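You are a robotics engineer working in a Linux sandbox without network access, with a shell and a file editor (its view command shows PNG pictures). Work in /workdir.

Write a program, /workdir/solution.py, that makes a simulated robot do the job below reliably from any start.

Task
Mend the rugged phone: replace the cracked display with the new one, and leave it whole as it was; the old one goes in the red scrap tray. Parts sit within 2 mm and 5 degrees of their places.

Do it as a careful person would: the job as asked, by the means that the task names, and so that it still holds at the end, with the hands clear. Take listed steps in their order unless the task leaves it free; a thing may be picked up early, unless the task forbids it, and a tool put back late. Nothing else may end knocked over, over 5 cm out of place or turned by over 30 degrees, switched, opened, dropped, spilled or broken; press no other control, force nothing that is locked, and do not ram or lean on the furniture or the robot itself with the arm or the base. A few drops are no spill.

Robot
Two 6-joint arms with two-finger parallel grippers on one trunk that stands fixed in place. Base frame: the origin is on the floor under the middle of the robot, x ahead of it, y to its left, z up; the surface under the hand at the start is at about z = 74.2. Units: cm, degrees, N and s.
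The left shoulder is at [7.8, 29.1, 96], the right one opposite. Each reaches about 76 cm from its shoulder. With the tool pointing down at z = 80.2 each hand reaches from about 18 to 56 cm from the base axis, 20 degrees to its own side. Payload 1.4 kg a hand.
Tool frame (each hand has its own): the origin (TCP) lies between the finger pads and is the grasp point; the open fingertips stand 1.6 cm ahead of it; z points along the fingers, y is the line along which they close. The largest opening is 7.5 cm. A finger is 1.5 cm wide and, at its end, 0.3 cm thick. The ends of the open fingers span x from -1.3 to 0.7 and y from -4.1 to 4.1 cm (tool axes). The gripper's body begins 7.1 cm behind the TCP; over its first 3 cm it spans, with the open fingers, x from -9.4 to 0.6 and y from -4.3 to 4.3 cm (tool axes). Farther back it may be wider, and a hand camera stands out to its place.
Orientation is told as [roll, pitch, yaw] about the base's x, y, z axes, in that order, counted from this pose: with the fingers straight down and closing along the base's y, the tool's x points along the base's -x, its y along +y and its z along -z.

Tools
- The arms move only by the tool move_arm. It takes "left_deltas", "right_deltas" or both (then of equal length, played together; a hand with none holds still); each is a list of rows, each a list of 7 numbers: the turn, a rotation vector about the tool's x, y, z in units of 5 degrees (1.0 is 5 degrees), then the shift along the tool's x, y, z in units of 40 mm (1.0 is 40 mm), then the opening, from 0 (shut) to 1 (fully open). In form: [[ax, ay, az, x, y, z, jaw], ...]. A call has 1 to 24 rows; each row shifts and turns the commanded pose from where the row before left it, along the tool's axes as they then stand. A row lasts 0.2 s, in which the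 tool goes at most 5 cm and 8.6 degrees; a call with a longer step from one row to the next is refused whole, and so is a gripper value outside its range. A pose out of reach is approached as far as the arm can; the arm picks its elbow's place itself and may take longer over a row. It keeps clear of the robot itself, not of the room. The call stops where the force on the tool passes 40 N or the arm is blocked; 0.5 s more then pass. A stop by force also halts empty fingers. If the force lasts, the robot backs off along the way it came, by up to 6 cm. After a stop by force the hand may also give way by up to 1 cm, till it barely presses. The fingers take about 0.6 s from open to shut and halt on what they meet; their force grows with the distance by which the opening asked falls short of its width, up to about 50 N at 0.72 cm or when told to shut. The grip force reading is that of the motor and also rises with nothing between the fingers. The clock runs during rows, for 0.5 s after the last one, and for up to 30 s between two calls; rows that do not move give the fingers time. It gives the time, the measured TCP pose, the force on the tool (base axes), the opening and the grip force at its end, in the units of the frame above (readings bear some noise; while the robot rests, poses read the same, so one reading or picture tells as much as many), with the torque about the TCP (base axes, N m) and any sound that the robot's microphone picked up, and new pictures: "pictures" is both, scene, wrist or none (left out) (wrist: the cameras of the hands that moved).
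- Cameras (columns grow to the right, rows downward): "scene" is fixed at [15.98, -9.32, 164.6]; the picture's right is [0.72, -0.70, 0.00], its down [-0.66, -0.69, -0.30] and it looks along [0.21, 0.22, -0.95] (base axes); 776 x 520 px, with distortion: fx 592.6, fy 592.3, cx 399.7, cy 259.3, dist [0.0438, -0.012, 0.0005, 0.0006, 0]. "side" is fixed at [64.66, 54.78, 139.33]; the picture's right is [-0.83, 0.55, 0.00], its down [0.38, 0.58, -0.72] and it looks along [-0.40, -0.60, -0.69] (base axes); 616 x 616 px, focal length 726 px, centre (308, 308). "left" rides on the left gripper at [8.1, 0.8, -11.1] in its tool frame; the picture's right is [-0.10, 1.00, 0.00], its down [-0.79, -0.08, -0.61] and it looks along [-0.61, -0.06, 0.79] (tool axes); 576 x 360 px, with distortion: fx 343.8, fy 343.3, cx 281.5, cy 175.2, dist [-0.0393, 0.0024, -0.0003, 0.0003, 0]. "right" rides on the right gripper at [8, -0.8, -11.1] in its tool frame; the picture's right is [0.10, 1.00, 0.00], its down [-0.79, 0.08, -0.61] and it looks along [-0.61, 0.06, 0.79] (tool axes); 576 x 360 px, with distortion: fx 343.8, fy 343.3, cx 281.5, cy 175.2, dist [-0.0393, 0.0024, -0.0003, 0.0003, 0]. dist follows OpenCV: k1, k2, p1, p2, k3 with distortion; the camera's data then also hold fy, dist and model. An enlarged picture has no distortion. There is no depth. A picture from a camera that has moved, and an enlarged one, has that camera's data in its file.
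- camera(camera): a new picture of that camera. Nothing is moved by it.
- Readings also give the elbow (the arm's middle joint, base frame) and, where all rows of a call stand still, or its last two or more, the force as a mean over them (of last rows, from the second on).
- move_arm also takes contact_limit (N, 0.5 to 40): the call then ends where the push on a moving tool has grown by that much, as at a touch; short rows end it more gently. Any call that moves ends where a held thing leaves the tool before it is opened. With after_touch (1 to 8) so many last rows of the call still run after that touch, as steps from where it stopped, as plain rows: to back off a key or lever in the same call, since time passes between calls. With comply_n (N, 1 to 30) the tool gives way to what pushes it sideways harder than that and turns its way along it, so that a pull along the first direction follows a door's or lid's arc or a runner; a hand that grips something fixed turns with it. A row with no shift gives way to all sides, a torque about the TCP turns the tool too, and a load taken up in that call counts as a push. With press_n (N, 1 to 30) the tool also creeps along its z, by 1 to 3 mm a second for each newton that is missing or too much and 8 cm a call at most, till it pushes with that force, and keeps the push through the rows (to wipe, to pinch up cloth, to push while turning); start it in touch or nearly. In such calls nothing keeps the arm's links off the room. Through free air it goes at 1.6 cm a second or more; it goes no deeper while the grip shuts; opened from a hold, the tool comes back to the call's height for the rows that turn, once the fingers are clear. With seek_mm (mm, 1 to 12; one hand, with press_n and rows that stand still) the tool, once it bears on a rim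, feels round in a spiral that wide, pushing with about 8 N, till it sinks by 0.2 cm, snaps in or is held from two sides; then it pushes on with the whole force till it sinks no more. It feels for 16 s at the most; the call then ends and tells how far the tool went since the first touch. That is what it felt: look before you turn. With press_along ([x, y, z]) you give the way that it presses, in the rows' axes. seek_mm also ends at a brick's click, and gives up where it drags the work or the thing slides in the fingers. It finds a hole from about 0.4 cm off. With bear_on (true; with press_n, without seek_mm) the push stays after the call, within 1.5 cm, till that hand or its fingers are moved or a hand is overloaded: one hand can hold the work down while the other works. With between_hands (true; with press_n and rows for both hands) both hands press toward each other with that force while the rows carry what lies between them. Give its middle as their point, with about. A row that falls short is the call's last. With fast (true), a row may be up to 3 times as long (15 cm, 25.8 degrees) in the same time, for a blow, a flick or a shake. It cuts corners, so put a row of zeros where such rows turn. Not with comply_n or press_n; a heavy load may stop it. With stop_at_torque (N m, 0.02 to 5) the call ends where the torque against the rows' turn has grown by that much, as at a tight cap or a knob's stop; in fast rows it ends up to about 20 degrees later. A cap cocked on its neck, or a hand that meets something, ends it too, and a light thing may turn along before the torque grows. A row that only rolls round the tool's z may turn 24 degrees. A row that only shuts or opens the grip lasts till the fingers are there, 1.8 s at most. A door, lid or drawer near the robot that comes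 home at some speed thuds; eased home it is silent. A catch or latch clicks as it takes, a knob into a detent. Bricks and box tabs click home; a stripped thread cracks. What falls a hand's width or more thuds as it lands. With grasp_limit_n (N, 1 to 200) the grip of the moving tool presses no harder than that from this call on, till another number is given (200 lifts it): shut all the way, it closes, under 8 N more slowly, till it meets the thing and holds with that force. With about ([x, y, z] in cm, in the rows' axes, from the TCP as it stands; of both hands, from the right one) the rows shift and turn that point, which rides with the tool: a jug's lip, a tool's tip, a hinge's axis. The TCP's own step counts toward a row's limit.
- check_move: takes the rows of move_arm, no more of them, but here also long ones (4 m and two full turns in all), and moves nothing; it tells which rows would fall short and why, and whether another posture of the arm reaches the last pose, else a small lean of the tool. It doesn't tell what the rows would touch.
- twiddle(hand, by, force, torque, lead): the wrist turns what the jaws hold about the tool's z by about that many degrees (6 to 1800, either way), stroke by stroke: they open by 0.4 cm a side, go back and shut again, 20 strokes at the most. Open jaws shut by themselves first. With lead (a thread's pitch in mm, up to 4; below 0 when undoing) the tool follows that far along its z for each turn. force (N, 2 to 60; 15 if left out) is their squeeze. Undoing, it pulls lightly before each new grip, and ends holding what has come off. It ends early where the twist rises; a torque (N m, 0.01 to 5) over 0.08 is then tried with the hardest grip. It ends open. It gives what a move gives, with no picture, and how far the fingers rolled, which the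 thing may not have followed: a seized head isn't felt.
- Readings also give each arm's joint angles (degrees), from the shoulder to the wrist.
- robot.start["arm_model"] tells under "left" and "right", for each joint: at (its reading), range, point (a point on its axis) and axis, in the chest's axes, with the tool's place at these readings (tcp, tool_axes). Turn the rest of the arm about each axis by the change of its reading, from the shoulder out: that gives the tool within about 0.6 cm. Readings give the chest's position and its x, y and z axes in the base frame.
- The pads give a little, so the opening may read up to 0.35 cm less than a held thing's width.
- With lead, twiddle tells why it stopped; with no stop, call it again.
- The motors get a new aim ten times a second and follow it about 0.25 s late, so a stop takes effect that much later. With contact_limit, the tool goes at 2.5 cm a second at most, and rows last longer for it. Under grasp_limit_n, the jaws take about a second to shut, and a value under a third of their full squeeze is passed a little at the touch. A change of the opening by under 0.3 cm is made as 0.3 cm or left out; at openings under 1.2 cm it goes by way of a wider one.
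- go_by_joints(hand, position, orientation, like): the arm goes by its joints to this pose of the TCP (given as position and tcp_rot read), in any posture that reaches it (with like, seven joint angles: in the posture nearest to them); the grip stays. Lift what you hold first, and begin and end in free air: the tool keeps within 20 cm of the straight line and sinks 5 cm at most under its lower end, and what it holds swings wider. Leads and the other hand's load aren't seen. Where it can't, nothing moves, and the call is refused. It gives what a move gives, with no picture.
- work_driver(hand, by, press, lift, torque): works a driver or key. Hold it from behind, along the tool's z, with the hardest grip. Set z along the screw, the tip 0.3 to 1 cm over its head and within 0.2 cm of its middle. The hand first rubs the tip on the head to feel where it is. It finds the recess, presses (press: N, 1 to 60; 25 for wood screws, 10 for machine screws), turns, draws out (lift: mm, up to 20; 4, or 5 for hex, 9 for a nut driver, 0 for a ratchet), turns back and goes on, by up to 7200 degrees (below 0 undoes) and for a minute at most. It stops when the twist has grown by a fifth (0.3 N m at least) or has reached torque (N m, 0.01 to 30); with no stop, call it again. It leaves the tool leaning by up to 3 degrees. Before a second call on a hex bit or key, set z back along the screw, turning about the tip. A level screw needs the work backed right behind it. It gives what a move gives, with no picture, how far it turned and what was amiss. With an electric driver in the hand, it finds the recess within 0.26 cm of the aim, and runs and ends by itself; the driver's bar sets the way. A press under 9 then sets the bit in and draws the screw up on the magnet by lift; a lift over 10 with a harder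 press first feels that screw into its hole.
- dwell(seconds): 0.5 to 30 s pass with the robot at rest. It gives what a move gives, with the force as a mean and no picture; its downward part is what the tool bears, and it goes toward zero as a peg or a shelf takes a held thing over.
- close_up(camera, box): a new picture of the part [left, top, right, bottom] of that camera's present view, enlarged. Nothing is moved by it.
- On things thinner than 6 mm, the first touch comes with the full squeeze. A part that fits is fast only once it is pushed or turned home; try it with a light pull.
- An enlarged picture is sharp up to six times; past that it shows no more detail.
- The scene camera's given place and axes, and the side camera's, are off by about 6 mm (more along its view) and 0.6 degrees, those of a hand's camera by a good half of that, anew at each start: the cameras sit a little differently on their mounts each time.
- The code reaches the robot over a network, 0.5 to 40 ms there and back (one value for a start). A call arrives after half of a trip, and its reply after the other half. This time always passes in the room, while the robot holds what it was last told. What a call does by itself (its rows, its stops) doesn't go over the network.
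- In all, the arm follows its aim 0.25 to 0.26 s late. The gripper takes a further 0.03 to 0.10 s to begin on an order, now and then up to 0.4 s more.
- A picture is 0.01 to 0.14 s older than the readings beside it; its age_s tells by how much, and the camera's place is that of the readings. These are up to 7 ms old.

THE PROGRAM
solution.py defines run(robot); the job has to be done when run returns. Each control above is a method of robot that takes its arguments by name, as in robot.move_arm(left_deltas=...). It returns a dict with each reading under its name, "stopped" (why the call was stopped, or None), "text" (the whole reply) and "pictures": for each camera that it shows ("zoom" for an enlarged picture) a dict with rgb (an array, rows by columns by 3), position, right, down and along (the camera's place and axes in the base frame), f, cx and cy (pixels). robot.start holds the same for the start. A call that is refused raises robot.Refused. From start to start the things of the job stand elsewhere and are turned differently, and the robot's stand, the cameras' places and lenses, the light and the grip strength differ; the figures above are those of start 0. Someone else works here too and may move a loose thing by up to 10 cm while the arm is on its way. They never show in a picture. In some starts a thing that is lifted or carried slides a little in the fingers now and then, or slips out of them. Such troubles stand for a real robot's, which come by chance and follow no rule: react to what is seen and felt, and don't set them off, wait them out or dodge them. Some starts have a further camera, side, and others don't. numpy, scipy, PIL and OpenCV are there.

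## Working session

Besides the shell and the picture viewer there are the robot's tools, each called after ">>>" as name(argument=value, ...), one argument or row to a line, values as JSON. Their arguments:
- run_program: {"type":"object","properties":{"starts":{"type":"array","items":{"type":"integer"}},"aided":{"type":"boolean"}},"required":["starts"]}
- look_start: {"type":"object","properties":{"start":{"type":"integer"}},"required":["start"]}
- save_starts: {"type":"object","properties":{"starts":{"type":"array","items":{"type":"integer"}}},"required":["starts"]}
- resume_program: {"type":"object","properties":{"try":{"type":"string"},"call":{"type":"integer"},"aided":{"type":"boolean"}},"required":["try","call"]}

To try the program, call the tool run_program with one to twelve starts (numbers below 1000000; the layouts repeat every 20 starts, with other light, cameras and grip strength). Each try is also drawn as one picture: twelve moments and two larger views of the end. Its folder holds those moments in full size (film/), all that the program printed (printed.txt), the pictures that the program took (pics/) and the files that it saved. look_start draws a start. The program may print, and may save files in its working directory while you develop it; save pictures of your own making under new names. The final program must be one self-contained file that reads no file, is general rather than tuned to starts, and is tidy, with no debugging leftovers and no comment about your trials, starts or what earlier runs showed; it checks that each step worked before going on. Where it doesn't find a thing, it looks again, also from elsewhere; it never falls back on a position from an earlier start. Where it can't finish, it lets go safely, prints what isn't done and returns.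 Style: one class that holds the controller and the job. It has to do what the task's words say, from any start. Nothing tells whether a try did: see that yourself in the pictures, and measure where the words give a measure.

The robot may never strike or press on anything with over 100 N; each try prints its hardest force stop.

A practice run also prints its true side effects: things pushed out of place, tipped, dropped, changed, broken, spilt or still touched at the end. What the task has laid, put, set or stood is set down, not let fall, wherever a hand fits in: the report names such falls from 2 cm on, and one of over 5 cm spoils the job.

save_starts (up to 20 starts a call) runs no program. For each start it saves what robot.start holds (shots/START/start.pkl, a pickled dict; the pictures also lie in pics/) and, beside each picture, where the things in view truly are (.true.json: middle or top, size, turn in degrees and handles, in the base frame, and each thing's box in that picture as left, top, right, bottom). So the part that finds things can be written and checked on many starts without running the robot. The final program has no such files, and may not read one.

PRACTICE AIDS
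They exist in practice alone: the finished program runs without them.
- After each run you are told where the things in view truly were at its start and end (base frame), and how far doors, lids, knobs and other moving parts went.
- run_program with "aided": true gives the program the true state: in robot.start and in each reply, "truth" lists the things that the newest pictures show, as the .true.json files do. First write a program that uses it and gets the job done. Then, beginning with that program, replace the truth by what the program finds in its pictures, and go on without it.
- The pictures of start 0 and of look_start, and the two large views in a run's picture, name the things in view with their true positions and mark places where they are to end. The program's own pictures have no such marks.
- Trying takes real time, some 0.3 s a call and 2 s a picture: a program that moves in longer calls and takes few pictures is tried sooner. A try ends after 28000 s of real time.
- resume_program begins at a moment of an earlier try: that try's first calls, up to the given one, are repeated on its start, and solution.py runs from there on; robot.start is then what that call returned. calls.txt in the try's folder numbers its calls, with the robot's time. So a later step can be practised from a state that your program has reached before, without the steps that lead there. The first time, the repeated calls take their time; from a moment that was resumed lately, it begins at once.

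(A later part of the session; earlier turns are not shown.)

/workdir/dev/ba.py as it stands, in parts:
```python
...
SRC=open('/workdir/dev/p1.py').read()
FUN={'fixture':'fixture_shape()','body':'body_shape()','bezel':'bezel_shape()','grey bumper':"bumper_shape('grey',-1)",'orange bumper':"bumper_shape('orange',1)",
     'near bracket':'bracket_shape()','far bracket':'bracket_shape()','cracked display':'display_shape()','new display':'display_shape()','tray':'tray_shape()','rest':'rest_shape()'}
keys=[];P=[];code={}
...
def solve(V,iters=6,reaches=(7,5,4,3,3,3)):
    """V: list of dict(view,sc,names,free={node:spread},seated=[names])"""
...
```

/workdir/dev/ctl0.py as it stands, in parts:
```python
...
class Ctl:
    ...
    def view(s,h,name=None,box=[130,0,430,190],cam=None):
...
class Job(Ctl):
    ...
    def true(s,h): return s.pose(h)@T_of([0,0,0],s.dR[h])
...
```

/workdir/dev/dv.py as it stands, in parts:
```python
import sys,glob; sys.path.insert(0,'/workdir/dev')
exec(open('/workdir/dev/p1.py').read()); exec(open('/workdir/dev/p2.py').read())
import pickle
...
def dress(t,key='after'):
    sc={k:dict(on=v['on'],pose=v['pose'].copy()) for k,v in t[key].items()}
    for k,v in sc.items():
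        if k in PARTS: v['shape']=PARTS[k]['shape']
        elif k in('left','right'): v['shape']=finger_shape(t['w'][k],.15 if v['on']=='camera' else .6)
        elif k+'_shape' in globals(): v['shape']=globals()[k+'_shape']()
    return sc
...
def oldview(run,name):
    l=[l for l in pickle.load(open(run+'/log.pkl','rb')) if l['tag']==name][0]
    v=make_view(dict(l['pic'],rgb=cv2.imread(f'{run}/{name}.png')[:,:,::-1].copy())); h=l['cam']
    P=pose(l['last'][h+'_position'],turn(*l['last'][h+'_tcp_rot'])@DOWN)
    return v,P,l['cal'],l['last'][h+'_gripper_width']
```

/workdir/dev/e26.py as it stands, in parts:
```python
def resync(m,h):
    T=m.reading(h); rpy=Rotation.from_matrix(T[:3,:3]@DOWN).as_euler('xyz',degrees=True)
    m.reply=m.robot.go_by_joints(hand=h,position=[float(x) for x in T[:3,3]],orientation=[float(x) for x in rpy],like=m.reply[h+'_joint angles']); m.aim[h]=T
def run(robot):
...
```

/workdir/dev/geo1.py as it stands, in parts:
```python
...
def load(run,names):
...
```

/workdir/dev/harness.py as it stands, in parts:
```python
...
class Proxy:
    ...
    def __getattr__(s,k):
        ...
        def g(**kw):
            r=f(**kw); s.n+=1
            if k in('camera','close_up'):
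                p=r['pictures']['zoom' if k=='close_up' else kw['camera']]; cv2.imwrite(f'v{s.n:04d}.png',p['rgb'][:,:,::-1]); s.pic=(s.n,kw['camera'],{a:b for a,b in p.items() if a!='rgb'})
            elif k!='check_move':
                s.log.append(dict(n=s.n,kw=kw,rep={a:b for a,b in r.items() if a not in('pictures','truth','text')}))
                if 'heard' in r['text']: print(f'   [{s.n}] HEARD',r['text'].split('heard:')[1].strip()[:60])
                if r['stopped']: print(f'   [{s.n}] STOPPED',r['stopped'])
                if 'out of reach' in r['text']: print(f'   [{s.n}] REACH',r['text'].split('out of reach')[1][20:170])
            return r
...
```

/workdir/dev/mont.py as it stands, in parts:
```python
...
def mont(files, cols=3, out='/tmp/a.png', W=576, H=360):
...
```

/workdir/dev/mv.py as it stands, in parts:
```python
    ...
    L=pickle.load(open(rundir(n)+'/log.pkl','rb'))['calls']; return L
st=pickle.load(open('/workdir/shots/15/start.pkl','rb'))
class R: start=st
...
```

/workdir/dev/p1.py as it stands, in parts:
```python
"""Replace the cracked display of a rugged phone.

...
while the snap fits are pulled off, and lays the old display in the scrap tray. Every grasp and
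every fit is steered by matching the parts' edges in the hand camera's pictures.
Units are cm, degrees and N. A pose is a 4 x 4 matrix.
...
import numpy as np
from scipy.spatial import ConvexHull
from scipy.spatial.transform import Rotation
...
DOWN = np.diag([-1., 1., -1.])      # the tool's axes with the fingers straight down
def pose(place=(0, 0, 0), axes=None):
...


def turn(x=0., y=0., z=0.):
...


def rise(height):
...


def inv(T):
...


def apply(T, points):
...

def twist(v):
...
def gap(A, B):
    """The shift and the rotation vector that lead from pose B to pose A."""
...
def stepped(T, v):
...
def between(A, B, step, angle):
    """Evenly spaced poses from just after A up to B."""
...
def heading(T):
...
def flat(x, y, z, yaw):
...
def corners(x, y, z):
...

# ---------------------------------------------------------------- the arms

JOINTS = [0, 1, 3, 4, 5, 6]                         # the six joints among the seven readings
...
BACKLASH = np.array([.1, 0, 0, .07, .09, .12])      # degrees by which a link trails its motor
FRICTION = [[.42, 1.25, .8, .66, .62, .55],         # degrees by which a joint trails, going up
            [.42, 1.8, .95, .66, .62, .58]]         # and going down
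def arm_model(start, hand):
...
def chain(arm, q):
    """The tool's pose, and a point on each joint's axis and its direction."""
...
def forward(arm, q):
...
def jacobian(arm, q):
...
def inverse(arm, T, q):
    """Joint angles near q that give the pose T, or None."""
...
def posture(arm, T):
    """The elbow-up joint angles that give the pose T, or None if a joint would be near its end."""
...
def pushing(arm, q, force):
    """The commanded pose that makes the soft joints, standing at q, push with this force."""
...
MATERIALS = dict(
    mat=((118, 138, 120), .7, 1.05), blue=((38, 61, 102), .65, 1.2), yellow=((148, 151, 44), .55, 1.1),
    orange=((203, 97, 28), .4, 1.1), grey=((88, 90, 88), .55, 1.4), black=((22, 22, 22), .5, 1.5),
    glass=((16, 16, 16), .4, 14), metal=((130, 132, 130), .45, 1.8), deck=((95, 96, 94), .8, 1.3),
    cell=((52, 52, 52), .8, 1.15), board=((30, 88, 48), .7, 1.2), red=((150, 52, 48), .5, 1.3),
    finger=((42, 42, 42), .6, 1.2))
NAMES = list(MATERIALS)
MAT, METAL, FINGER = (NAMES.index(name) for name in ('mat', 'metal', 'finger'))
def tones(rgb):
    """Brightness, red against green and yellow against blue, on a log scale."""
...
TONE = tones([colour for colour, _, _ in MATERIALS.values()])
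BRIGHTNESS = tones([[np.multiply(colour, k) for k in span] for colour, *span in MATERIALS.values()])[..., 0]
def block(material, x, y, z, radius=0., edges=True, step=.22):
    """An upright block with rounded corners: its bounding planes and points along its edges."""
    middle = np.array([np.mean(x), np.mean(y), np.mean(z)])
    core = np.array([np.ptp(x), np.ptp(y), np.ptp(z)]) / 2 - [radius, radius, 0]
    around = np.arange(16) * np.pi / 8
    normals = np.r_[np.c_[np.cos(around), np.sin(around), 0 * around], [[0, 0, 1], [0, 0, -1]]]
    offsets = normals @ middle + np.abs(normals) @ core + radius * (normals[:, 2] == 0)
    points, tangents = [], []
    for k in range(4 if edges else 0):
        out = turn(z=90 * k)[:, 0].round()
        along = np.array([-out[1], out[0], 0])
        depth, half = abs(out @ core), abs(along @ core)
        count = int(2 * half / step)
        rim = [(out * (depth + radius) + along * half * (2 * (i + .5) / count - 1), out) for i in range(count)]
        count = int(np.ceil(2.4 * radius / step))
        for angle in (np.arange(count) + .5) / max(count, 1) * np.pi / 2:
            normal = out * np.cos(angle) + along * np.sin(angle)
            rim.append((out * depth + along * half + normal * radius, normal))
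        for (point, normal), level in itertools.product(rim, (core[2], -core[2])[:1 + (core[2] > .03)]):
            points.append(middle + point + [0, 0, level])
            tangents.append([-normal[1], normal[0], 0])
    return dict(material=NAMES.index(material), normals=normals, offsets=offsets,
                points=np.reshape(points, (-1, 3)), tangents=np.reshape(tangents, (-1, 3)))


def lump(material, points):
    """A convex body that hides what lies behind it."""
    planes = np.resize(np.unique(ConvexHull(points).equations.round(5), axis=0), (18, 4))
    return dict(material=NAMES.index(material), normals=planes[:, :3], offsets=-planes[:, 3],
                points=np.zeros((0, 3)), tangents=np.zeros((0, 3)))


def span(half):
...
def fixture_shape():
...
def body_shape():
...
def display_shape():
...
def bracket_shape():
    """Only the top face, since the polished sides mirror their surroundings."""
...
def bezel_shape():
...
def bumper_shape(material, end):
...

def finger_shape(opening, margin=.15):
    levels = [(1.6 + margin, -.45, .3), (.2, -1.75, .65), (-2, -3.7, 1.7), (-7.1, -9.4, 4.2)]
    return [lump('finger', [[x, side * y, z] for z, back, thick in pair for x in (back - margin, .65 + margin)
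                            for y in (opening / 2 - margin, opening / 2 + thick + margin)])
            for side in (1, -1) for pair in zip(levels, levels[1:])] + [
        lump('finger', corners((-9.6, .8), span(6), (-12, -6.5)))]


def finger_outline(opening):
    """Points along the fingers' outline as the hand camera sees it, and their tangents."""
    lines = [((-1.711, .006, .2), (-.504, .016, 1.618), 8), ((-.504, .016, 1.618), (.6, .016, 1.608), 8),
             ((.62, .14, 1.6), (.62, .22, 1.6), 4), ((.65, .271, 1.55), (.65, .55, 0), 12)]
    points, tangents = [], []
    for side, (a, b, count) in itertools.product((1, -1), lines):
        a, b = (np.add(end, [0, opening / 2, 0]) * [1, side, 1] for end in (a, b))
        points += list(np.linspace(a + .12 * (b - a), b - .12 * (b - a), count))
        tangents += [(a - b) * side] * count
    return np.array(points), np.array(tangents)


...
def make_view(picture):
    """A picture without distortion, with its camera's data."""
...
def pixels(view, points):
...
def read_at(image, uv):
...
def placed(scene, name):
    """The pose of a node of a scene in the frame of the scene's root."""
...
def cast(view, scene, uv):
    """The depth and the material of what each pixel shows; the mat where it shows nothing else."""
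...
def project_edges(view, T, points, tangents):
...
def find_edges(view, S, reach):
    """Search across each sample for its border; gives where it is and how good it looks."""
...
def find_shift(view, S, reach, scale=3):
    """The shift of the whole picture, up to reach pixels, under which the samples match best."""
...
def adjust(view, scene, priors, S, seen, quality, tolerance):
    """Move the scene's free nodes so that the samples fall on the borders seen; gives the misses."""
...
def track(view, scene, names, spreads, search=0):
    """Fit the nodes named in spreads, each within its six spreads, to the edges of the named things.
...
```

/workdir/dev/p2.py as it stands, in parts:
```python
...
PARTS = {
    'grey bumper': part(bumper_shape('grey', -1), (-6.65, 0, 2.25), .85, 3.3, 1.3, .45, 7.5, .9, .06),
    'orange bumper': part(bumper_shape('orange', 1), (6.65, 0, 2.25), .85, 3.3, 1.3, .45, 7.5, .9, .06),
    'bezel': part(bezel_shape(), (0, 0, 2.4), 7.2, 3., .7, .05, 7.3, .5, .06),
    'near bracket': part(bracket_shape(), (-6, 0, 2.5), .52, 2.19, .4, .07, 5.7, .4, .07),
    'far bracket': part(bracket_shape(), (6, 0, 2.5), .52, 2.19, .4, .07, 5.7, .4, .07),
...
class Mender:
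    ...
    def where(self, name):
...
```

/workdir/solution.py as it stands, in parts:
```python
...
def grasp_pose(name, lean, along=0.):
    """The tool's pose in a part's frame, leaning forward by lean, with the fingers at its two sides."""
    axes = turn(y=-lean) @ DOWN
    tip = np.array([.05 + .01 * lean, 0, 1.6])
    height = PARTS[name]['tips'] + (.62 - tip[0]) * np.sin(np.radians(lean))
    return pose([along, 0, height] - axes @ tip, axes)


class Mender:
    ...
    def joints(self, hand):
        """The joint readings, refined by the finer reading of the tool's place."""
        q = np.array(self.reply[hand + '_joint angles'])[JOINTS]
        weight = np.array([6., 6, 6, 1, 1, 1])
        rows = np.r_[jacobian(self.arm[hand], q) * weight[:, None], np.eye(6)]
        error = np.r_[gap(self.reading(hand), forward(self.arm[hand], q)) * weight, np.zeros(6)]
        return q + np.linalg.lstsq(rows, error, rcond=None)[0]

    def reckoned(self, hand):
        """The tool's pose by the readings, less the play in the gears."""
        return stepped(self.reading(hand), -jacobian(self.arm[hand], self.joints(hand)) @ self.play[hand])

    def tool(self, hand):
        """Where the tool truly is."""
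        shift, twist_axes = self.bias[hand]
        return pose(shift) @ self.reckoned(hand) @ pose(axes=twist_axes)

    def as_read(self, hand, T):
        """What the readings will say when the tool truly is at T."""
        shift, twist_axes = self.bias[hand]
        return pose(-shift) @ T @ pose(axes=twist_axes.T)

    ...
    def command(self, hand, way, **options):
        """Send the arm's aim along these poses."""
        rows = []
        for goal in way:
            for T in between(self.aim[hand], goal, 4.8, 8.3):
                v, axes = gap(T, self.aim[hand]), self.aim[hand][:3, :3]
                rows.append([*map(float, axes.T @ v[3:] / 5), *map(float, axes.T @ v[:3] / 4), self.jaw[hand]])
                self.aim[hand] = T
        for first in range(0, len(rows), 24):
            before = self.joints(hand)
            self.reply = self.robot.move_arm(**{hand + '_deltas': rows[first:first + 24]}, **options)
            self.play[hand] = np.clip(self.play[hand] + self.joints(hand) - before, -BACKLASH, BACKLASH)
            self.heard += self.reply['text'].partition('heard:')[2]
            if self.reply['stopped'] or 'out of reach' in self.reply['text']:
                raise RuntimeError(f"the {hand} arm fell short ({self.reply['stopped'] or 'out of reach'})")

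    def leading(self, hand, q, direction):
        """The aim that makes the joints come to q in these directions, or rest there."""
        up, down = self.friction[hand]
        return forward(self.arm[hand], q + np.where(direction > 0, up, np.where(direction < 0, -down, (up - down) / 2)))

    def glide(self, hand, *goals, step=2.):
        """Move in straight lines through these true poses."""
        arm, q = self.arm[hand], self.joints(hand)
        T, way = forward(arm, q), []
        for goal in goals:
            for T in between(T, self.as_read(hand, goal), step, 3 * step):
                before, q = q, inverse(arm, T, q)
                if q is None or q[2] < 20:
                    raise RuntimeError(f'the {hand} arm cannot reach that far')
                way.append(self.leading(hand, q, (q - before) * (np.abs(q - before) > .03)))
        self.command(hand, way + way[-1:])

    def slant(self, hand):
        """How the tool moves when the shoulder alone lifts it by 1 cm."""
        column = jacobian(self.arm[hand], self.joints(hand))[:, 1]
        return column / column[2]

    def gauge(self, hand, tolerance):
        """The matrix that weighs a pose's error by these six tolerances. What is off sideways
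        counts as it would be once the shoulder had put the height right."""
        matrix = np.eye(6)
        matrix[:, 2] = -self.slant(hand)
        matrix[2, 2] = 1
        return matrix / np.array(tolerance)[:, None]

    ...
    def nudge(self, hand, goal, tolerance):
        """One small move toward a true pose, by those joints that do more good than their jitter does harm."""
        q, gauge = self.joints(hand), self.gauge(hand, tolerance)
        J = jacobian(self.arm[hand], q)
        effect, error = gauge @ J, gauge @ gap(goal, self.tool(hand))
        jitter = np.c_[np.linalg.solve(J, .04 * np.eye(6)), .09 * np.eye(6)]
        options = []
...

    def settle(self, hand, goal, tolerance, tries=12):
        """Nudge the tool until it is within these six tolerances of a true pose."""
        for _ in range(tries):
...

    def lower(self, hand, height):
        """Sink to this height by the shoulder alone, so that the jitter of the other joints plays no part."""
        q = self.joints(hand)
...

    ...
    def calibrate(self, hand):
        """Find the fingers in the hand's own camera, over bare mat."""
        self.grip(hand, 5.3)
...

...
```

View /tmp/a.png

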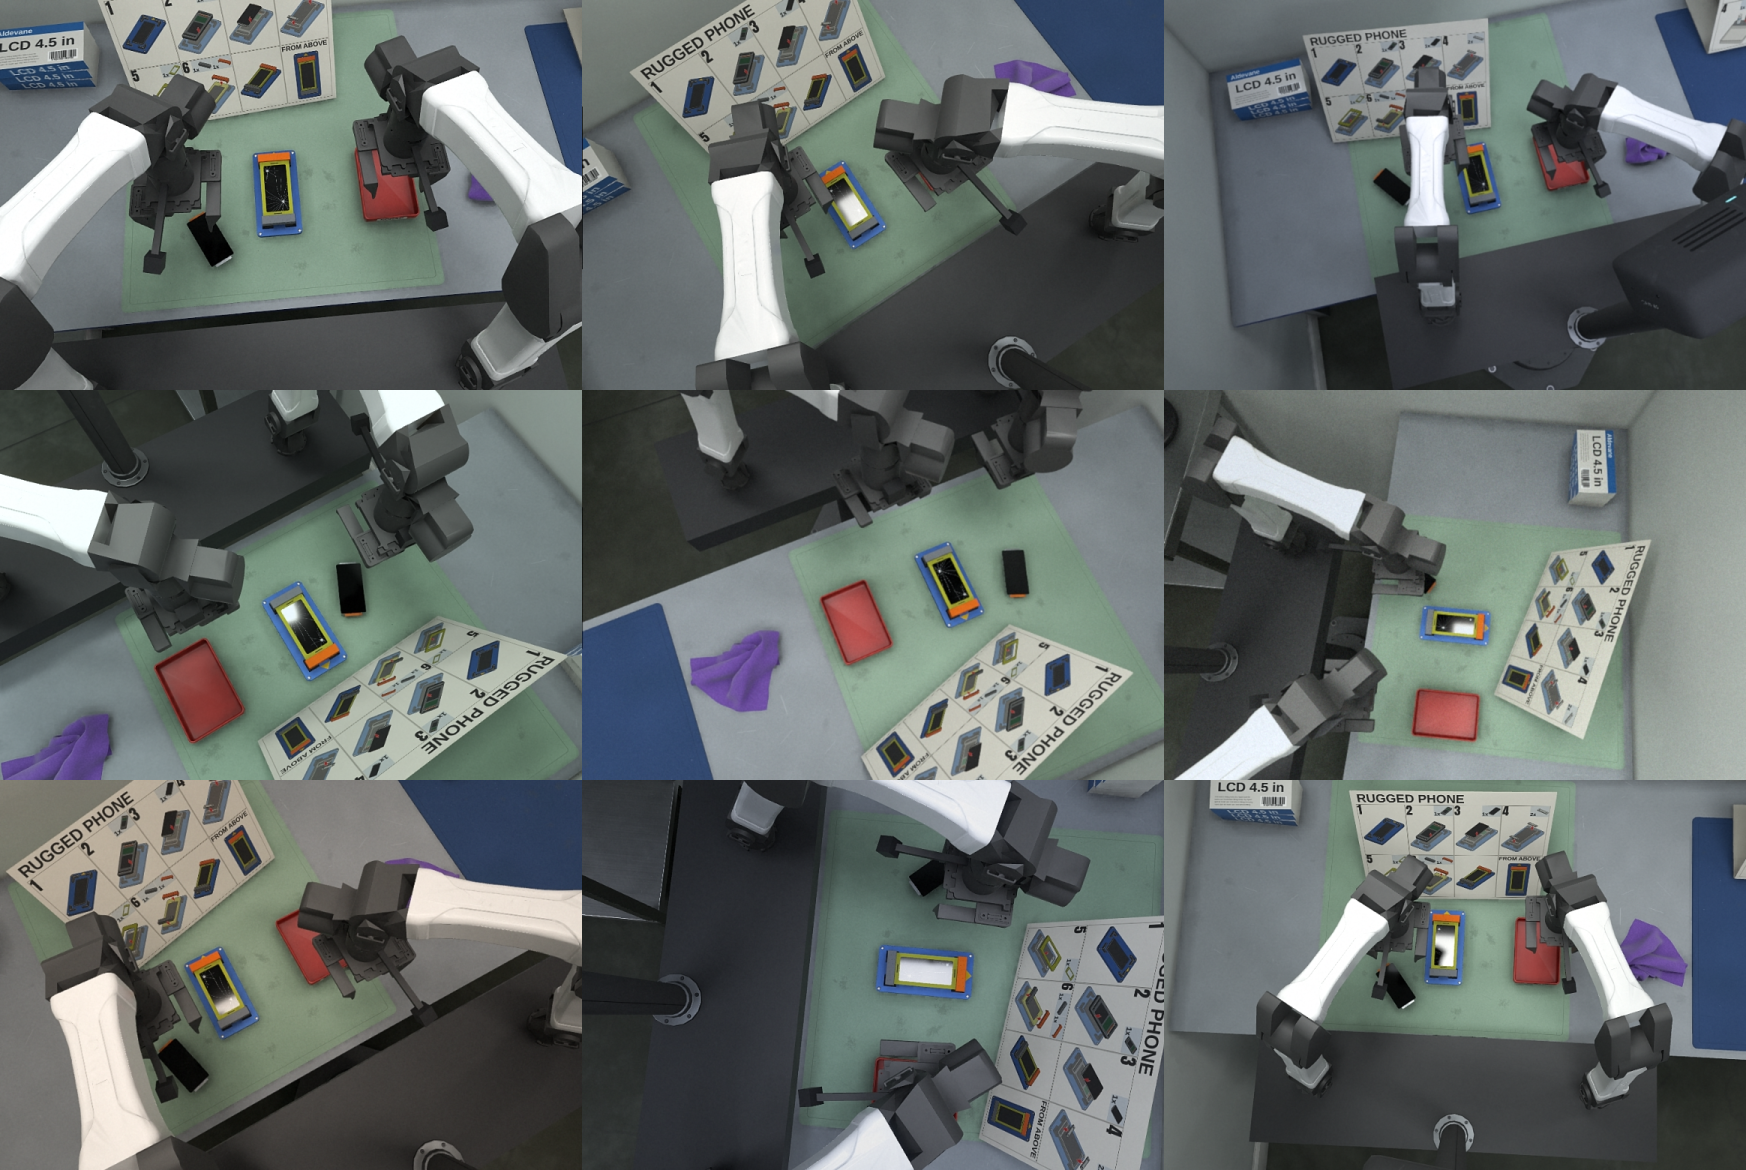

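```bash
cd /workdir; python3 - <<'E'
s=open('dev/p1.py').read()
old=s[s.index('def finger_shape'):s.index('def finger_outline')]
new='''def tray_shape():
    shape = [block('red', span(8.), span(5.5), (0, .4), .9)]
    for a in (1, -1):
        shape += [block('red', span(7.4), (a * 5.2, a * 5.5), (.4, 2.4)),
                  block('red', (a * 7.7, a * 8.), span(4.9), (.4, 2.4))]
    return shape


def rest_shape():
    return [block('black', span(3.4), span(2.), (0, 1.1), edges=False)]


def hand_pieces(hand, opening, margin=0.):
    """The corners of the convex pieces of a hand: fingers from the tips up, body, wrist and camera."""
    levels = [(1.6 + margin, -.45, .3), (.2, -1.75, .65), (-2, -3.7, 1.6), (-5.2, -6.2, 2.6), (-6.2, -9.4, 3.5),
              (-7.3, -9.4, 3.5)]
    pieces = [np.array([[x, side * y, z] for z, back, thick in pair for x in (back - margin, .65 + margin)
                        for y in (opening / 2 - margin, opening / 2 + thick + margin)])
              for pair in zip(levels, levels[1:]) for side in (1, -1)]
    side = 1 if hand == 'left' else -1
    camera = pose([8.1, .8 * side, -11.1], turn(y=-37.6))
    return pieces + [corners((-9.4 - margin, .65 + margin), span(4.3 + margin), (-10.1, -7.1 + margin)),
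                     corners((-7.4, -1.4), span(3), (-22, -10)),
                     apply(camera, corners(span(1.3), span(1.3), (-2.6, -.4)))]


def hand_shape(hand, opening, margin):
    return [lump('finger', piece) for piece in hand_pieces(hand, opening, margin)]


'''
s=s.replace(old,new)
s=s.replace('''# ---------------------------------------------------------------- the arms
''','''def sphere(count):
    """Directions spread evenly over a sphere, and the six along the axes."""
    z, angle = np.linspace(-1, 1, count), np.arange(count) * np.pi * (3 - 5 ** .5)
    return np.r_[np.c_[np.sqrt(1 - z ** 2) * np.cos(angle), np.sqrt(1 - z ** 2) * np.sin(angle), z], np.eye(3), -np.eye(3)]


DIRECTIONS = sphere(1500).astype(np.float32)


def extents(T, pieces):
    """Where each convex piece begins and ends along each of the directions."""
    along = [apply(T, piece).astype(np.float32) @ DIRECTIONS.T for piece in pieces]
    return np.array([(a.min(0), a.max(0)) for a in along])


def clearance(these, those):
    """The narrowest gap between two sets of pieces, given by their extents."""
    return (those[:, None, 0] - these[None, :, 1]).max(2).min()


# ---------------------------------------------------------------- the arms
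''')
s+='''

# ---------------------------------------------------------------- the bench from above

BENCH = 74.2                # the height of the mat
CELL = .2
GRID = np.stack(np.meshgrid(np.arange(12, 68, CELL), np.arange(-44, 56, CELL), indexing='ij'), -1)


def overhead(view, scene, height):
    """The tones of a picture on a level plane of the bench, relative to the mat's, and where they can be seen."""
    points = apply(placed(scene, 'bench'), np.dstack([GRID, np.full(GRID.shape[:2], height)]))
    uv = pixels(view, points)
    clear = ((uv > 3) & (uv < view['size'] - 4)).all(-1)[::3, ::3]
    clear[clear] = cast(view, scene, uv[::3, ::3][clear])[0] >= 1e3
    clear = cv2.erode(clear.astype(np.uint8), np.ones((3, 3)))
    clear = cv2.resize(clear, uv.shape[1::-1], interpolation=cv2.INTER_NEAREST) > 0
    rgb = read_at(cv2.GaussianBlur(view['rgb'], (0, 0), .8), uv)
    tone = tones(rgb)
    tint = TONE[MAT, 1:]
    for radius in (.15, .1, .06, .06):
        mat = clear & (np.linalg.norm(tone[..., 1:] - tint, axis=-1) < radius) & (rgb[..., 1] > 50) & (tone[..., 1] < -.05)
        if mat.sum() < 500:
            return tone, clear & False
        tint = np.median(tone[mat, 1:], axis=0)
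    return tones(rgb * np.array(MATERIALS['mat'][0]) / np.median(rgb[mat], axis=0)), clear


def resemblance(tone, material):
    """How much each tone looks like a material, from 0 to 1."""
    tint = TONE[material, 1:]
    off_tint = np.linalg.norm(tone[..., 1:] - tint, axis=-1) / (.07 + .3 * max(0, np.linalg.norm(tint) - .2))
    off_light = (tone[..., 0] - np.clip(tone[..., 0], *BRIGHTNESS[material])) / .2
    return np.exp(-(off_tint ** 2 + off_light ** 2) / 2)


def from_above(things, radius):
    """The materials that these things show from above, ringed by mat; -1 elsewhere."""
    steps = np.arange(-round(radius / CELL), round(radius / CELL) + 1)
    uv = np.stack(np.meshgrid(steps, -steps, indexing='ij'), -1).reshape(-1, 2)
    scene = dict(things, bench=dict(on='camera', pose=pose([0, 0, 200], np.diag([1., -1, -1]))))
    depth, material = (a.reshape(len(steps), -1) for a in cast(dict(f=200 / CELL, centre=0), scene, uv))
    away = cv2.distanceTransform((depth >= 1e3).astype(np.uint8), cv2.DIST_L2, 3) * CELL
    return np.where((away == 0) | (away > .5) & (away < 1.5), material, -1).astype(np.float32)


def best_places(template, tone, clear):
    """The few places and headings, best first, at which the bench looks like the template."""
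    materials = [m for m in np.unique(template).astype(int) if m >= 0 and (template == m).sum() > 20]
    looks = {m: np.where(clear, resemblance(tone, m), .35).astype(np.float32) for m in materials}
    weight = {m: np.sqrt((template == m).sum()) for m in materials if m != MAT}
    middle, yaws, scores = (len(template) - 1) / 2, np.arange(-90, 90, 7.5), []
    for yaw in yaws:
        turned = cv2.warpAffine(template, cv2.getRotationMatrix2D((middle, middle), yaw, 1), template.shape,
                                flags=cv2.INTER_NEAREST, borderValue=-1)
        mean = {m: cv2.filter2D(looks[m], -1, (turned == m) / np.float32((turned == m).sum()),
                                borderType=cv2.BORDER_CONSTANT) for m in materials}
        scores.append(mean[MAT] * sum(mean[m] * weight[m] for m in weight) / sum(weight.values()))
    best, score = np.argmax(scores, 0), np.max(scores, 0)
    found = []
    while score.max() > .3 and len(found) < 3:
        cell = np.unravel_index(score.argmax(), score.shape)
        found.append((*GRID[cell], yaws[best[cell]], score[cell]))
        score[np.linalg.norm(GRID - GRID[cell], axis=-1) < 2 + middle * CELL / 2] = 0
    return found
'''
open('dev/p1.py','w').write(s)
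s=open('dev/dv.py').read()
s=s.replace("elif k in('left','right'): v['shape']=finger_shape(t['w'][k],.15 if v['on']=='camera' else .6)","elif k in('left','right'): v['shape']=hand_shape(k,t['w'][k],.15 if v['on']=='camera' else .6)")
open('dev/dv.py','w').write(s)
E
cat > /tmp/t3.py <<'E'
import sys; sys.path.insert(0,'/workdir/dev')
from dv import *
import json,time
phone={'fixture':dict(on='bench',pose=np.eye(4),shape=fixture_shape()),'body':dict(on='fixture',pose=np.eye(4),shape=body_shape())}
for n in PARTS:
    if n!='new display': phone[n]=dict(on='body',pose=PARTS[n]['seat'],shape=PARTS[n]['shape'])
TP={'rugged phone body':(from_above(phone,11.5),2.),'new display':(from_above({'a':dict(on='bench',pose=np.eye(4),shape=display_shape())},7.7),1.5),'red scrap tray':(from_above({'a':dict(on='bench',pose=np.eye(4),shape=tray_shape())},11.2),1.5)}
ims=[]
for i in range(20):
    st=pickle.load(open(f'/workdir/shots/{i}/start.pkl','rb')); T={}
    for f in glob.glob(f'/workdir/shots/{i}/pics/*.true.json'):
        for t in json.load(open(f))['things']: T[t['name']]=t
    for cam in sys.argv[1:]:
        v=make_view(st['pictures'][cam]); sc={'bench':dict(on='camera',pose=inv(v['pose']))}
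        for h in('left','right'): sc[h]=dict(on='bench',pose=pose(st[h+'_position'],turn(*st[h+'_tcp_rot'])@DOWN),shape=hand_shape(h,7.5,.6))
        out=f'{i} {cam}'; t0=time.time()
        for n,(tp,hh) in TP.items():
            tone,clear=overhead(v,sc,BENCH+hh); c=best_places(tp,tone,clear)
            out+=' | '+' '.join(f"({x-T[n]['centre'][0]:.1f},{y-T[n]['centre'][1]:.1f},{yaw-T[n]['yaw']-90:.0f}){s:.2f}" for x,y,yaw,s in c[:2])
        print(out,round(time.time()-t0,1)); im=(np.dstack([resemblance(tone,MAT)*clear,resemblance(tone,MAT),resemblance(tone,NAMES.index('glass'))])*255).astype(np.uint8)[::-1,::-1]; ims.append(im)
mont(ims[:12],4,W=400,H=224)
E
rm -f /tmp/a.png; python3 /tmp/t3.py scene
```

```text
0 scene | (0.6,1.1,0)0.34 | (23.1,8.6,50)0.38 (-24.3,-38.4,-100)0.34 |  1.7
1 scene | (0.4,-0.7,0)0.55 | (0.1,-0.7,2)0.40 |  1.6
2 scene | (-0.4,0.7,0)0.33 | (16.8,1.1,-65)0.45 (19.2,-11.3,-110)0.40 |  1.6
3 scene | (0.2,0.1,0)0.37 | (0.1,0.1,-2)0.35 (14.7,-50.7,-40)0.32 | (0.2,0.0,0)0.42 1.6
4 scene | (-0.2,-0.5,0)0.38 | (1.1,-31.5,-30)0.43 (-33.7,-32.3,-68)0.34 |  1.6
5 scene | (-0.8,-0.5,0)0.57 |  | (-1.8,2.0,30)0.31 1.6
6 scene | (-0.0,0.1,0)0.56 | (-0.3,0.2,2)0.57 (-2.9,22.6,-20)0.33 | (-1.0,2.0,15)0.34 1.6
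7 scene | (-0.0,-0.7,0)0.34 | (15.7,7.4,14)0.42 |  1.6
8 scene | (1.2,-1.7,0)0.34 | (17.9,-46.2,-76)0.52 (-13.7,-12.2,-38)0.40 |  1.5
9 scene | (-0.0,-0.5,0)0.50 | (0.3,-0.6,-3)0.50 (5.9,19.4,27)0.34 | (-0.0,-0.8,0)0.63 1.6
10 scene | (0.8,-0.5,0)0.46 | (0.8,-0.4,-2)0.63 (-9.2,-48.4,21)0.32 | (0.8,-0.4,0)0.64 1.6
11 scene |  |  |  1.6
12 scene | (-0.4,-0.3,0)0.43 | (17.9,-45.6,30)0.34 (12.1,-45.8,30)0.34 | (-0.4,-0.4,0)0.52 1.6
13 scene | (1.2,1.1,0)0.40 | (1.1,0.6,-1)0.37 (18.5,-41.0,14)0.33 |  1.7
14 scene | (0.4,-1.1,0)0.47 | (1.9,-29.2,-58)0.43 (9.1,6.0,47)0.35 |  1.6
15 scene | (-0.2,0.3,0)0.55 | (-0.8,0.3,3)0.65 (-23.6,-3.9,56)0.35 | (-0.2,0.4,0)0.31 1.6
16 scene | (0.4,-0.3,0)0.49 | (25.3,0.6,-131)0.46 (-14.1,13.2,-41)0.35 |  1.6
17 scene | (0.6,-0.9,0)0.57 | (15.9,-38.2,-56)0.50 (-14.7,13.2,-11)0.32 |  1.6
18 scene | (-1.4,-0.3,0)0.39 | (-1.4,-0.3,0)0.51 (1.6,13.1,-67)0.33 | (-1.4,0.0,0)0.37 1.6
19 scene | (-1.0,-0.1,0)0.47 | (-0.7,0.0,4)0.69 (4.5,-46.0,11)0.35 | (-1.0,0.0,0)0.58 1.6
```

View /tmp/a.png

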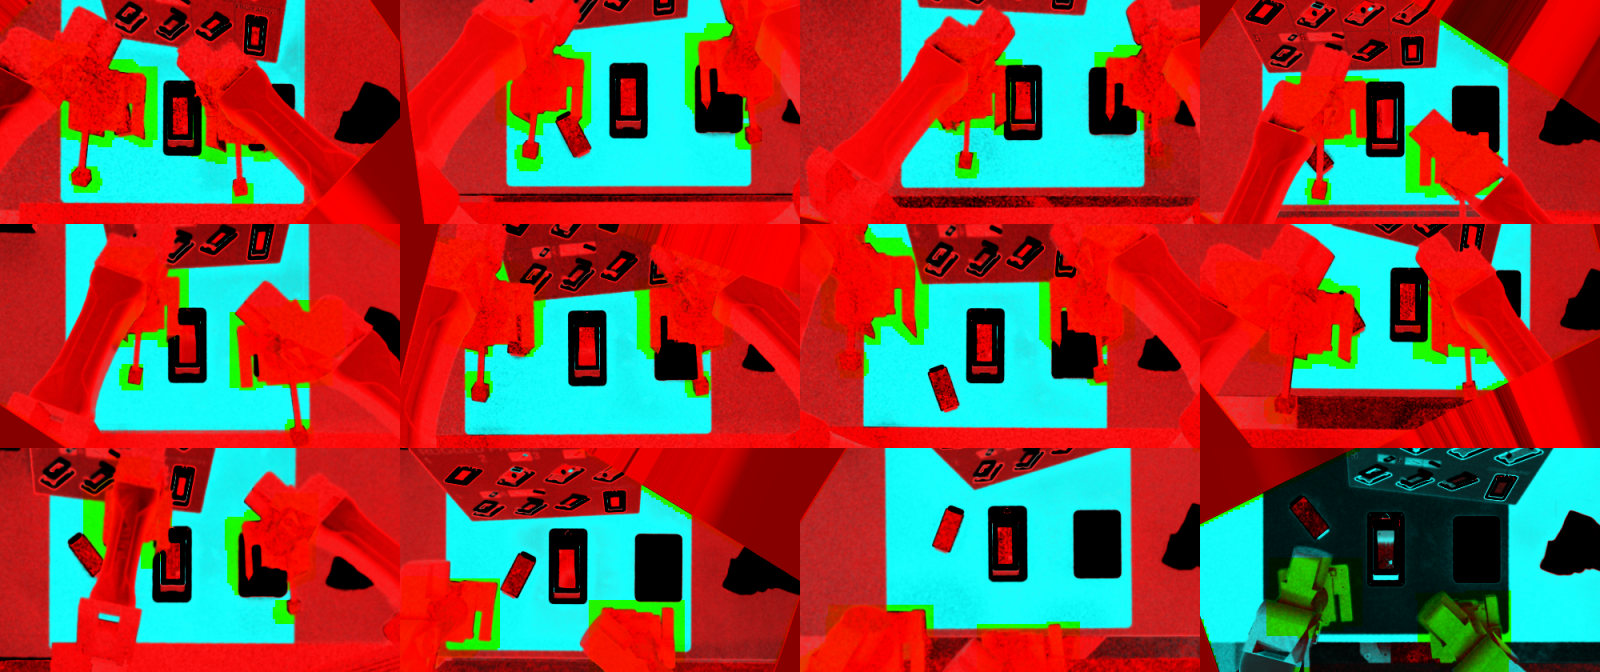

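```bash
cd /workdir; cp dev/p2.py dev/p2_old.py; python3 - <<'E'
s=open('dev/p1.py').read()
old=s[s.index("    tone = tones(rgb)\n    tint"):s.index('def resemblance')]
new='''    tint = tones(rgb)[..., 1:]
    greenish = clear & (np.linalg.norm(tint - TONE[MAT, 1:], axis=-1) < .2) & (rgb[..., 1] > 50)
    if greenish.sum() < 1000:
        return tones(rgb), clear & False
    mat = greenish & (tint[..., 0] <= np.percentile(tint[greenish, 0], 20))
    for _ in range(3):
        mat = greenish & (np.linalg.norm(tint - np.median(tint[mat], axis=0), axis=-1) < .07)
    return tones(rgb * np.array(MATERIALS['mat'][0]) / np.median(rgb[mat], axis=0)), clear


'''
s=s.replace(old,new)
s=s.replace("scores.append(mean[MAT] * sum(","scores.append(mean[MAT] ** 2 * sum(").replace("while score.max() > .3 and","while score.max() > .2 and").replace("resemblance(tone, m), .35)","resemblance(tone, m), .3)")
s=s.replace("""    return dict(material=NAMES.index(material), normals=normals, offsets=offsets,
""","""    return dict(material=NAMES.index(material), normals=normals, offsets=offsets, corners=corners(x, y, z),
""").replace("""offsets=-planes[:, 3],
""","""offsets=-planes[:, 3], corners=points,
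""")
s=s.replace("from scipy.spatial import ConvexHull","from scipy.ndimage import maximum_filter1d\nfrom scipy.spatial import ConvexHull")
open('dev/p1.py','w').write(s)
E
cat > dev/p2.py <<'E'


# ---------------------------------------------------------------- the parts and how they are handled

CLOSE_VIEW, LONG_VIEW = [130, 0, 430, 190], [85, 0, 475, 244]       # boxes in a hand camera's picture

# size: half length, half width and height. The fingers open to opening and take the part with their tips that
# high above its foot, at along from its middle. It meets the phone at entry above its seat, and counts as
# seated while its x, y, z and heading are within play.
BUMPER = dict(size=(.86, 3.3, 1.35), opening=7.5, tips=.45, along=0, view=CLOSE_VIEW, entry=1.1, play=(.25, .2, .3, 3))
BRACKET = dict(size=(.52, 2.2, .4), opening=5.7, tips=.1, view=CLOSE_VIEW, entry=.4, play=(.13, .13, .14, 2.5))
DISPLAY = dict(size=(5.65, 2.5, .5), opening=6.3, tips=.27, along=-3, view=LONG_VIEW, entry=.15, play=(.1, .08, .15, .8))
BEZEL = dict(size=(7.2, 3., .7), opening=7.3, tips=.12, along=-4, view=LONG_VIEW, entry=.5, play=(.2, .14, .35, 1.2))

# In the order in which they come off.
PARTS = {
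    'grey bumper': dict(BUMPER, shape=bumper_shape('grey', -1), seat=pose([-6.65, 0, 2.25])),
    'orange bumper': dict(BUMPER, shape=bumper_shape('orange', 1), seat=pose([6.65, 0, 2.25])),
    'bezel': dict(BEZEL, shape=bezel_shape(), seat=pose([0, 0, 2.41])),
    'near bracket': dict(BRACKET, shape=bracket_shape(), seat=pose([-6, 0, 2.53]), along=-.1),
    'far bracket': dict(BRACKET, shape=bracket_shape(), seat=pose([6, 0, 2.53]), along=0),
    'cracked display': dict(DISPLAY, shape=display_shape(), seat=pose([0, 0, 2.43])),
    'new display': dict(DISPLAY, shape=display_shape(), seat=pose([0, 0, 2.43]))}
SNAP_FITS = ('bezel', 'grey bumper', 'orange bumper')
THINGS = dict(PARTS, fixture=dict(shape=fixture_shape(), size=(9.2, 4.55, 1.8)),
              body=dict(shape=body_shape(), size=(7.2, 2.85, 2.9)),
              tray=dict(shape=tray_shape(), size=(8, 5.5, 2.4)),
              rest=dict(shape=rest_shape(), size=(3.4, 2, 1.1)))

HOME = dict(left=pose([27, 42, 94], DOWN), right=pose([27, -36, 94], DOWN))
FINE, ROUGH = np.array([.05, .05, .2, .7, .7, .4]), np.array([.12, .12, .2, 1, 1, 1])       # tolerances of a pose


def grasp_pose(name, lean, along=None):
    """The tool's pose in a part's frame, leaning forward by lean, with the fingers at its two sides."""
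    axes = turn(y=-lean) @ DOWN
    tip = np.array([.05 + .01 * lean, 0, 1.6])
    height = PARTS[name]['tips'] + (.62 - tip[0]) * np.sin(np.radians(lean))
    return pose([PARTS[name]['along'] if along is None else along, 0, height] - axes @ tip, axes)


def holding_ways():
    """Ways, in the phone's frame, by which the shut right hand may come in from aside and touch the glass."""
    for x, bearing, tilt, spin in itertools.product((-2.5, 0, 2.5), range(0, 106, 15), (35, 45, 56, 68),
                                                    (-100, -80, -55, -30, 30, 55, 80, 100)):
        axes = turn(z=bearing) @ turn(y=-tilt) @ turn(z=spin) @ DOWN
        touch = pose([x, 0, 2.95], axes) @ rise(-1.6)
        if apply(touch, [8, -.8, -11.1])[2] > 7:
            yield abs(tilt), [rise(2.2) @ touch @ rise(-9), rise(2.2) @ touch, touch]


def pieces_of(name):
    return [solid['corners'] for solid in THINGS[name]['shape']]


class Mender:
    """The controller of both arms, what is known of the bench, and the job. Whatever goes wrong
    raises a RuntimeError, after which the hands are brought to safety and the step is tried again."""

    def __init__(self, robot):
        self.robot = robot
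        self.reply = robot.start
        self.heard = ''
        self.arm = {hand: arm_model(robot.start, hand) for hand in HOME}
        self.aim = {hand: self.reading(hand) for hand in HOME}
        self.jaw = {hand: 1. for hand in HOME}
        self.friction = {hand: np.array(FRICTION) for hand in HOME}
        self.play = {hand: np.zeros(6) for hand in HOME}
        self.bias = {hand: (np.zeros(3), np.eye(3)) for hand in HOME}       # true against read pose
        self.in_camera = {}                                                 # each tool, seen from its camera
        self.things = {}                                                    # name: what it is on, pose, shape
        self.free = np.zeros(GRID.shape[:2], bool)                          # where bare mat was seen
        self.snapped = set(SNAP_FITS)
        self.way_out = []                                                   # of the hand that holds the phone down
        self.attempt = 0

    # ------------------------------------------------------------ readings and what is where

    def reading(self, hand):
        return pose(self.reply[hand + '_position'], turn(*self.reply[hand + '_tcp_rot']) @ DOWN)

    def opening(self, hand):
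        return self.reply[hand + '_gripper_width']

    def joints(self, hand):
        """The joint readings, refined by the finer reading of the tool's place."""
        q = np.array(self.reply[hand + '_joint angles'])[JOINTS]
        weight = np.array([6., 6, 6, 1, 1, 1])
        rows = np.r_[jacobian(self.arm[hand], q) * weight[:, None], np.eye(6)]
        error = np.r_[gap(self.reading(hand), forward(self.arm[hand], q)) * weight, np.zeros(6)]
        return q + np.linalg.lstsq(rows, error, rcond=None)[0]

    def reckoned(self, hand):
        """The tool's pose by the readings, less the play in the gears."""
        return stepped(self.reading(hand), -jacobian(self.arm[hand], self.joints(hand)) @ self.play[hand])

    def tool(self, hand):
        """Where the tool truly is."""
        shift, twist_axes = self.bias[hand]
        return pose(shift) @ self.reckoned(hand) @ pose(axes=twist_axes)

    def as_read(self, hand, T):
        """What the readings will say when the tool truly is at T."""
        shift, twist_axes = self.bias[hand]
        return pose(-shift) @ T @ pose(axes=twist_axes.T)

    def where(self, name):
        if name in self.things:
            return self.where(self.things[name]['on']) @ self.things[name]['pose']
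        return np.eye(4) if name == 'bench' else self.tool(name)

    def put(self, name, on, T):
        """Note that a thing now is at T, on the bench, on another thing or in a hand."""
        self.things[name] = dict(on=on, pose=inv(self.where(on)) @ T, shape=THINGS[name]['shape'])

    def on(self, base):
        return [name for name, thing in self.things.items() if thing['on'] == base]

    def seat(self, name):
        return self.where('body') @ PARTS[name]['seat']

    def off_seat(self, name):
        return gap(inv(self.seat(name)) @ self.where(name), np.eye(4))

    def ground(self, points, margin=1.2):
        """The height of whatever lies under each point, or within the margin of it."""
        top = np.full(points.shape[:-1], BENCH)
        for name in set(self.things) - set(self.on('left') + self.on('right')):
            T, size = self.where(name), np.array(THINGS[name]['size'])
            inside = (np.abs(apply(inv(T), points)[..., :2]) < size[:2] + margin).all(-1)
            top[inside] = np.maximum(top[inside], T[2, 3] + size[2])
        return top

    # ------------------------------------------------------------ moving

    def rows(self, hand, way):
        rows = []
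        for before, T in zip([self.aim[hand]] + way, way):
            v, axes = gap(T, before), before[:3, :3]
            rows.append([*map(float, axes.T @ v[3:] / 5), *map(float, axes.T @ v[:3] / 4), self.jaw[hand]])
        return rows

    def command(self, hand, goals, **options):
        """Send the arm's aim along these poses."""
        way = [T for before, goal in zip([self.aim[hand]] + goals, goals) for T in between(before, goal, 4.8, 8.3)]
        for first in range(0, len(way), 24):
            before, stretch = self.joints(hand), way[first:first + 24]
            self.reply = self.robot.move_arm(**{hand + '_deltas': self.rows(hand, stretch)}, **options)
            self.aim[hand] = stretch[-1]
            self.play[hand] = np.clip(self.play[hand] + self.joints(hand) - before, -BACKLASH, BACKLASH)
            self.heard += self.reply['text'].partition('heard:')[2]
            if self.reply['stopped'] or 'out of reach' in self.reply['text']:
                trouble = self.reply['stopped'] or f'a pose was out of reach of the {hand} arm'
                for each in HOME:
                    self.reset_aim(each)
                raise RuntimeError(trouble)

    def reset_aim(self, hand):
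        """A stop leaves the aim unknown; this sets it to where the arm stands."""
        self.aim[hand] = self.reading(hand)
        try:
            self.reply = self.robot.go_by_joints(hand=hand, position=self.reply[hand + '_position'],
                                                 orientation=self.reply[hand + '_tcp_rot'],
                                                 like=self.reply[hand + '_joint angles'])
        except self.robot.Refused:
            pass

    def leading(self, hand, q, direction):
        """The aim that makes the joints come to q in these directions, or rest there."""
        up, down = self.friction[hand]
        return forward(self.arm[hand], q + np.where(direction > 0, up, np.where(direction < 0, -down, (up - down) / 2)))

    def glide(self, hand, *goals, step=2.):
        """Move in straight lines through these true poses."""
        arm, q = self.arm[hand], self.joints(hand)
        T, way = forward(arm, q), []
        for goal in goals:
            for T in between(T, self.as_read(hand, goal), step, min(3 * step, 7.5)):
                before, q = q, inverse(arm, T, q)
                if q is None or q[2] < 20:
                    raise RuntimeError(f'the {hand} arm cannot reach that far')
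                way.append(self.leading(hand, q, (q - before) * (np.abs(q - before) > .03)))
        self.command(hand, way + way[-1:])

    def lift(self, hand, height, step=.6):
        self.glide(hand, rise(height) @ self.tool(hand), step=step)

    def travel(self, hand, goal):
        """Go to a true pose by a low way on which the fingers and their load clear everything."""
        points, step, room = np.concatenate(hand_pieces(hand, self.opening(hand))[:4]), 3., 1.8
        for name in self.on(hand):
            length, width, _ = THINGS[name]['size']
            outline = corners(np.linspace(-length, length, 8), np.linspace(-width, width, 4), [0])
            points, step, room = np.r_[points, apply(self.things[name]['pose'], outline)], 1.5, 1.
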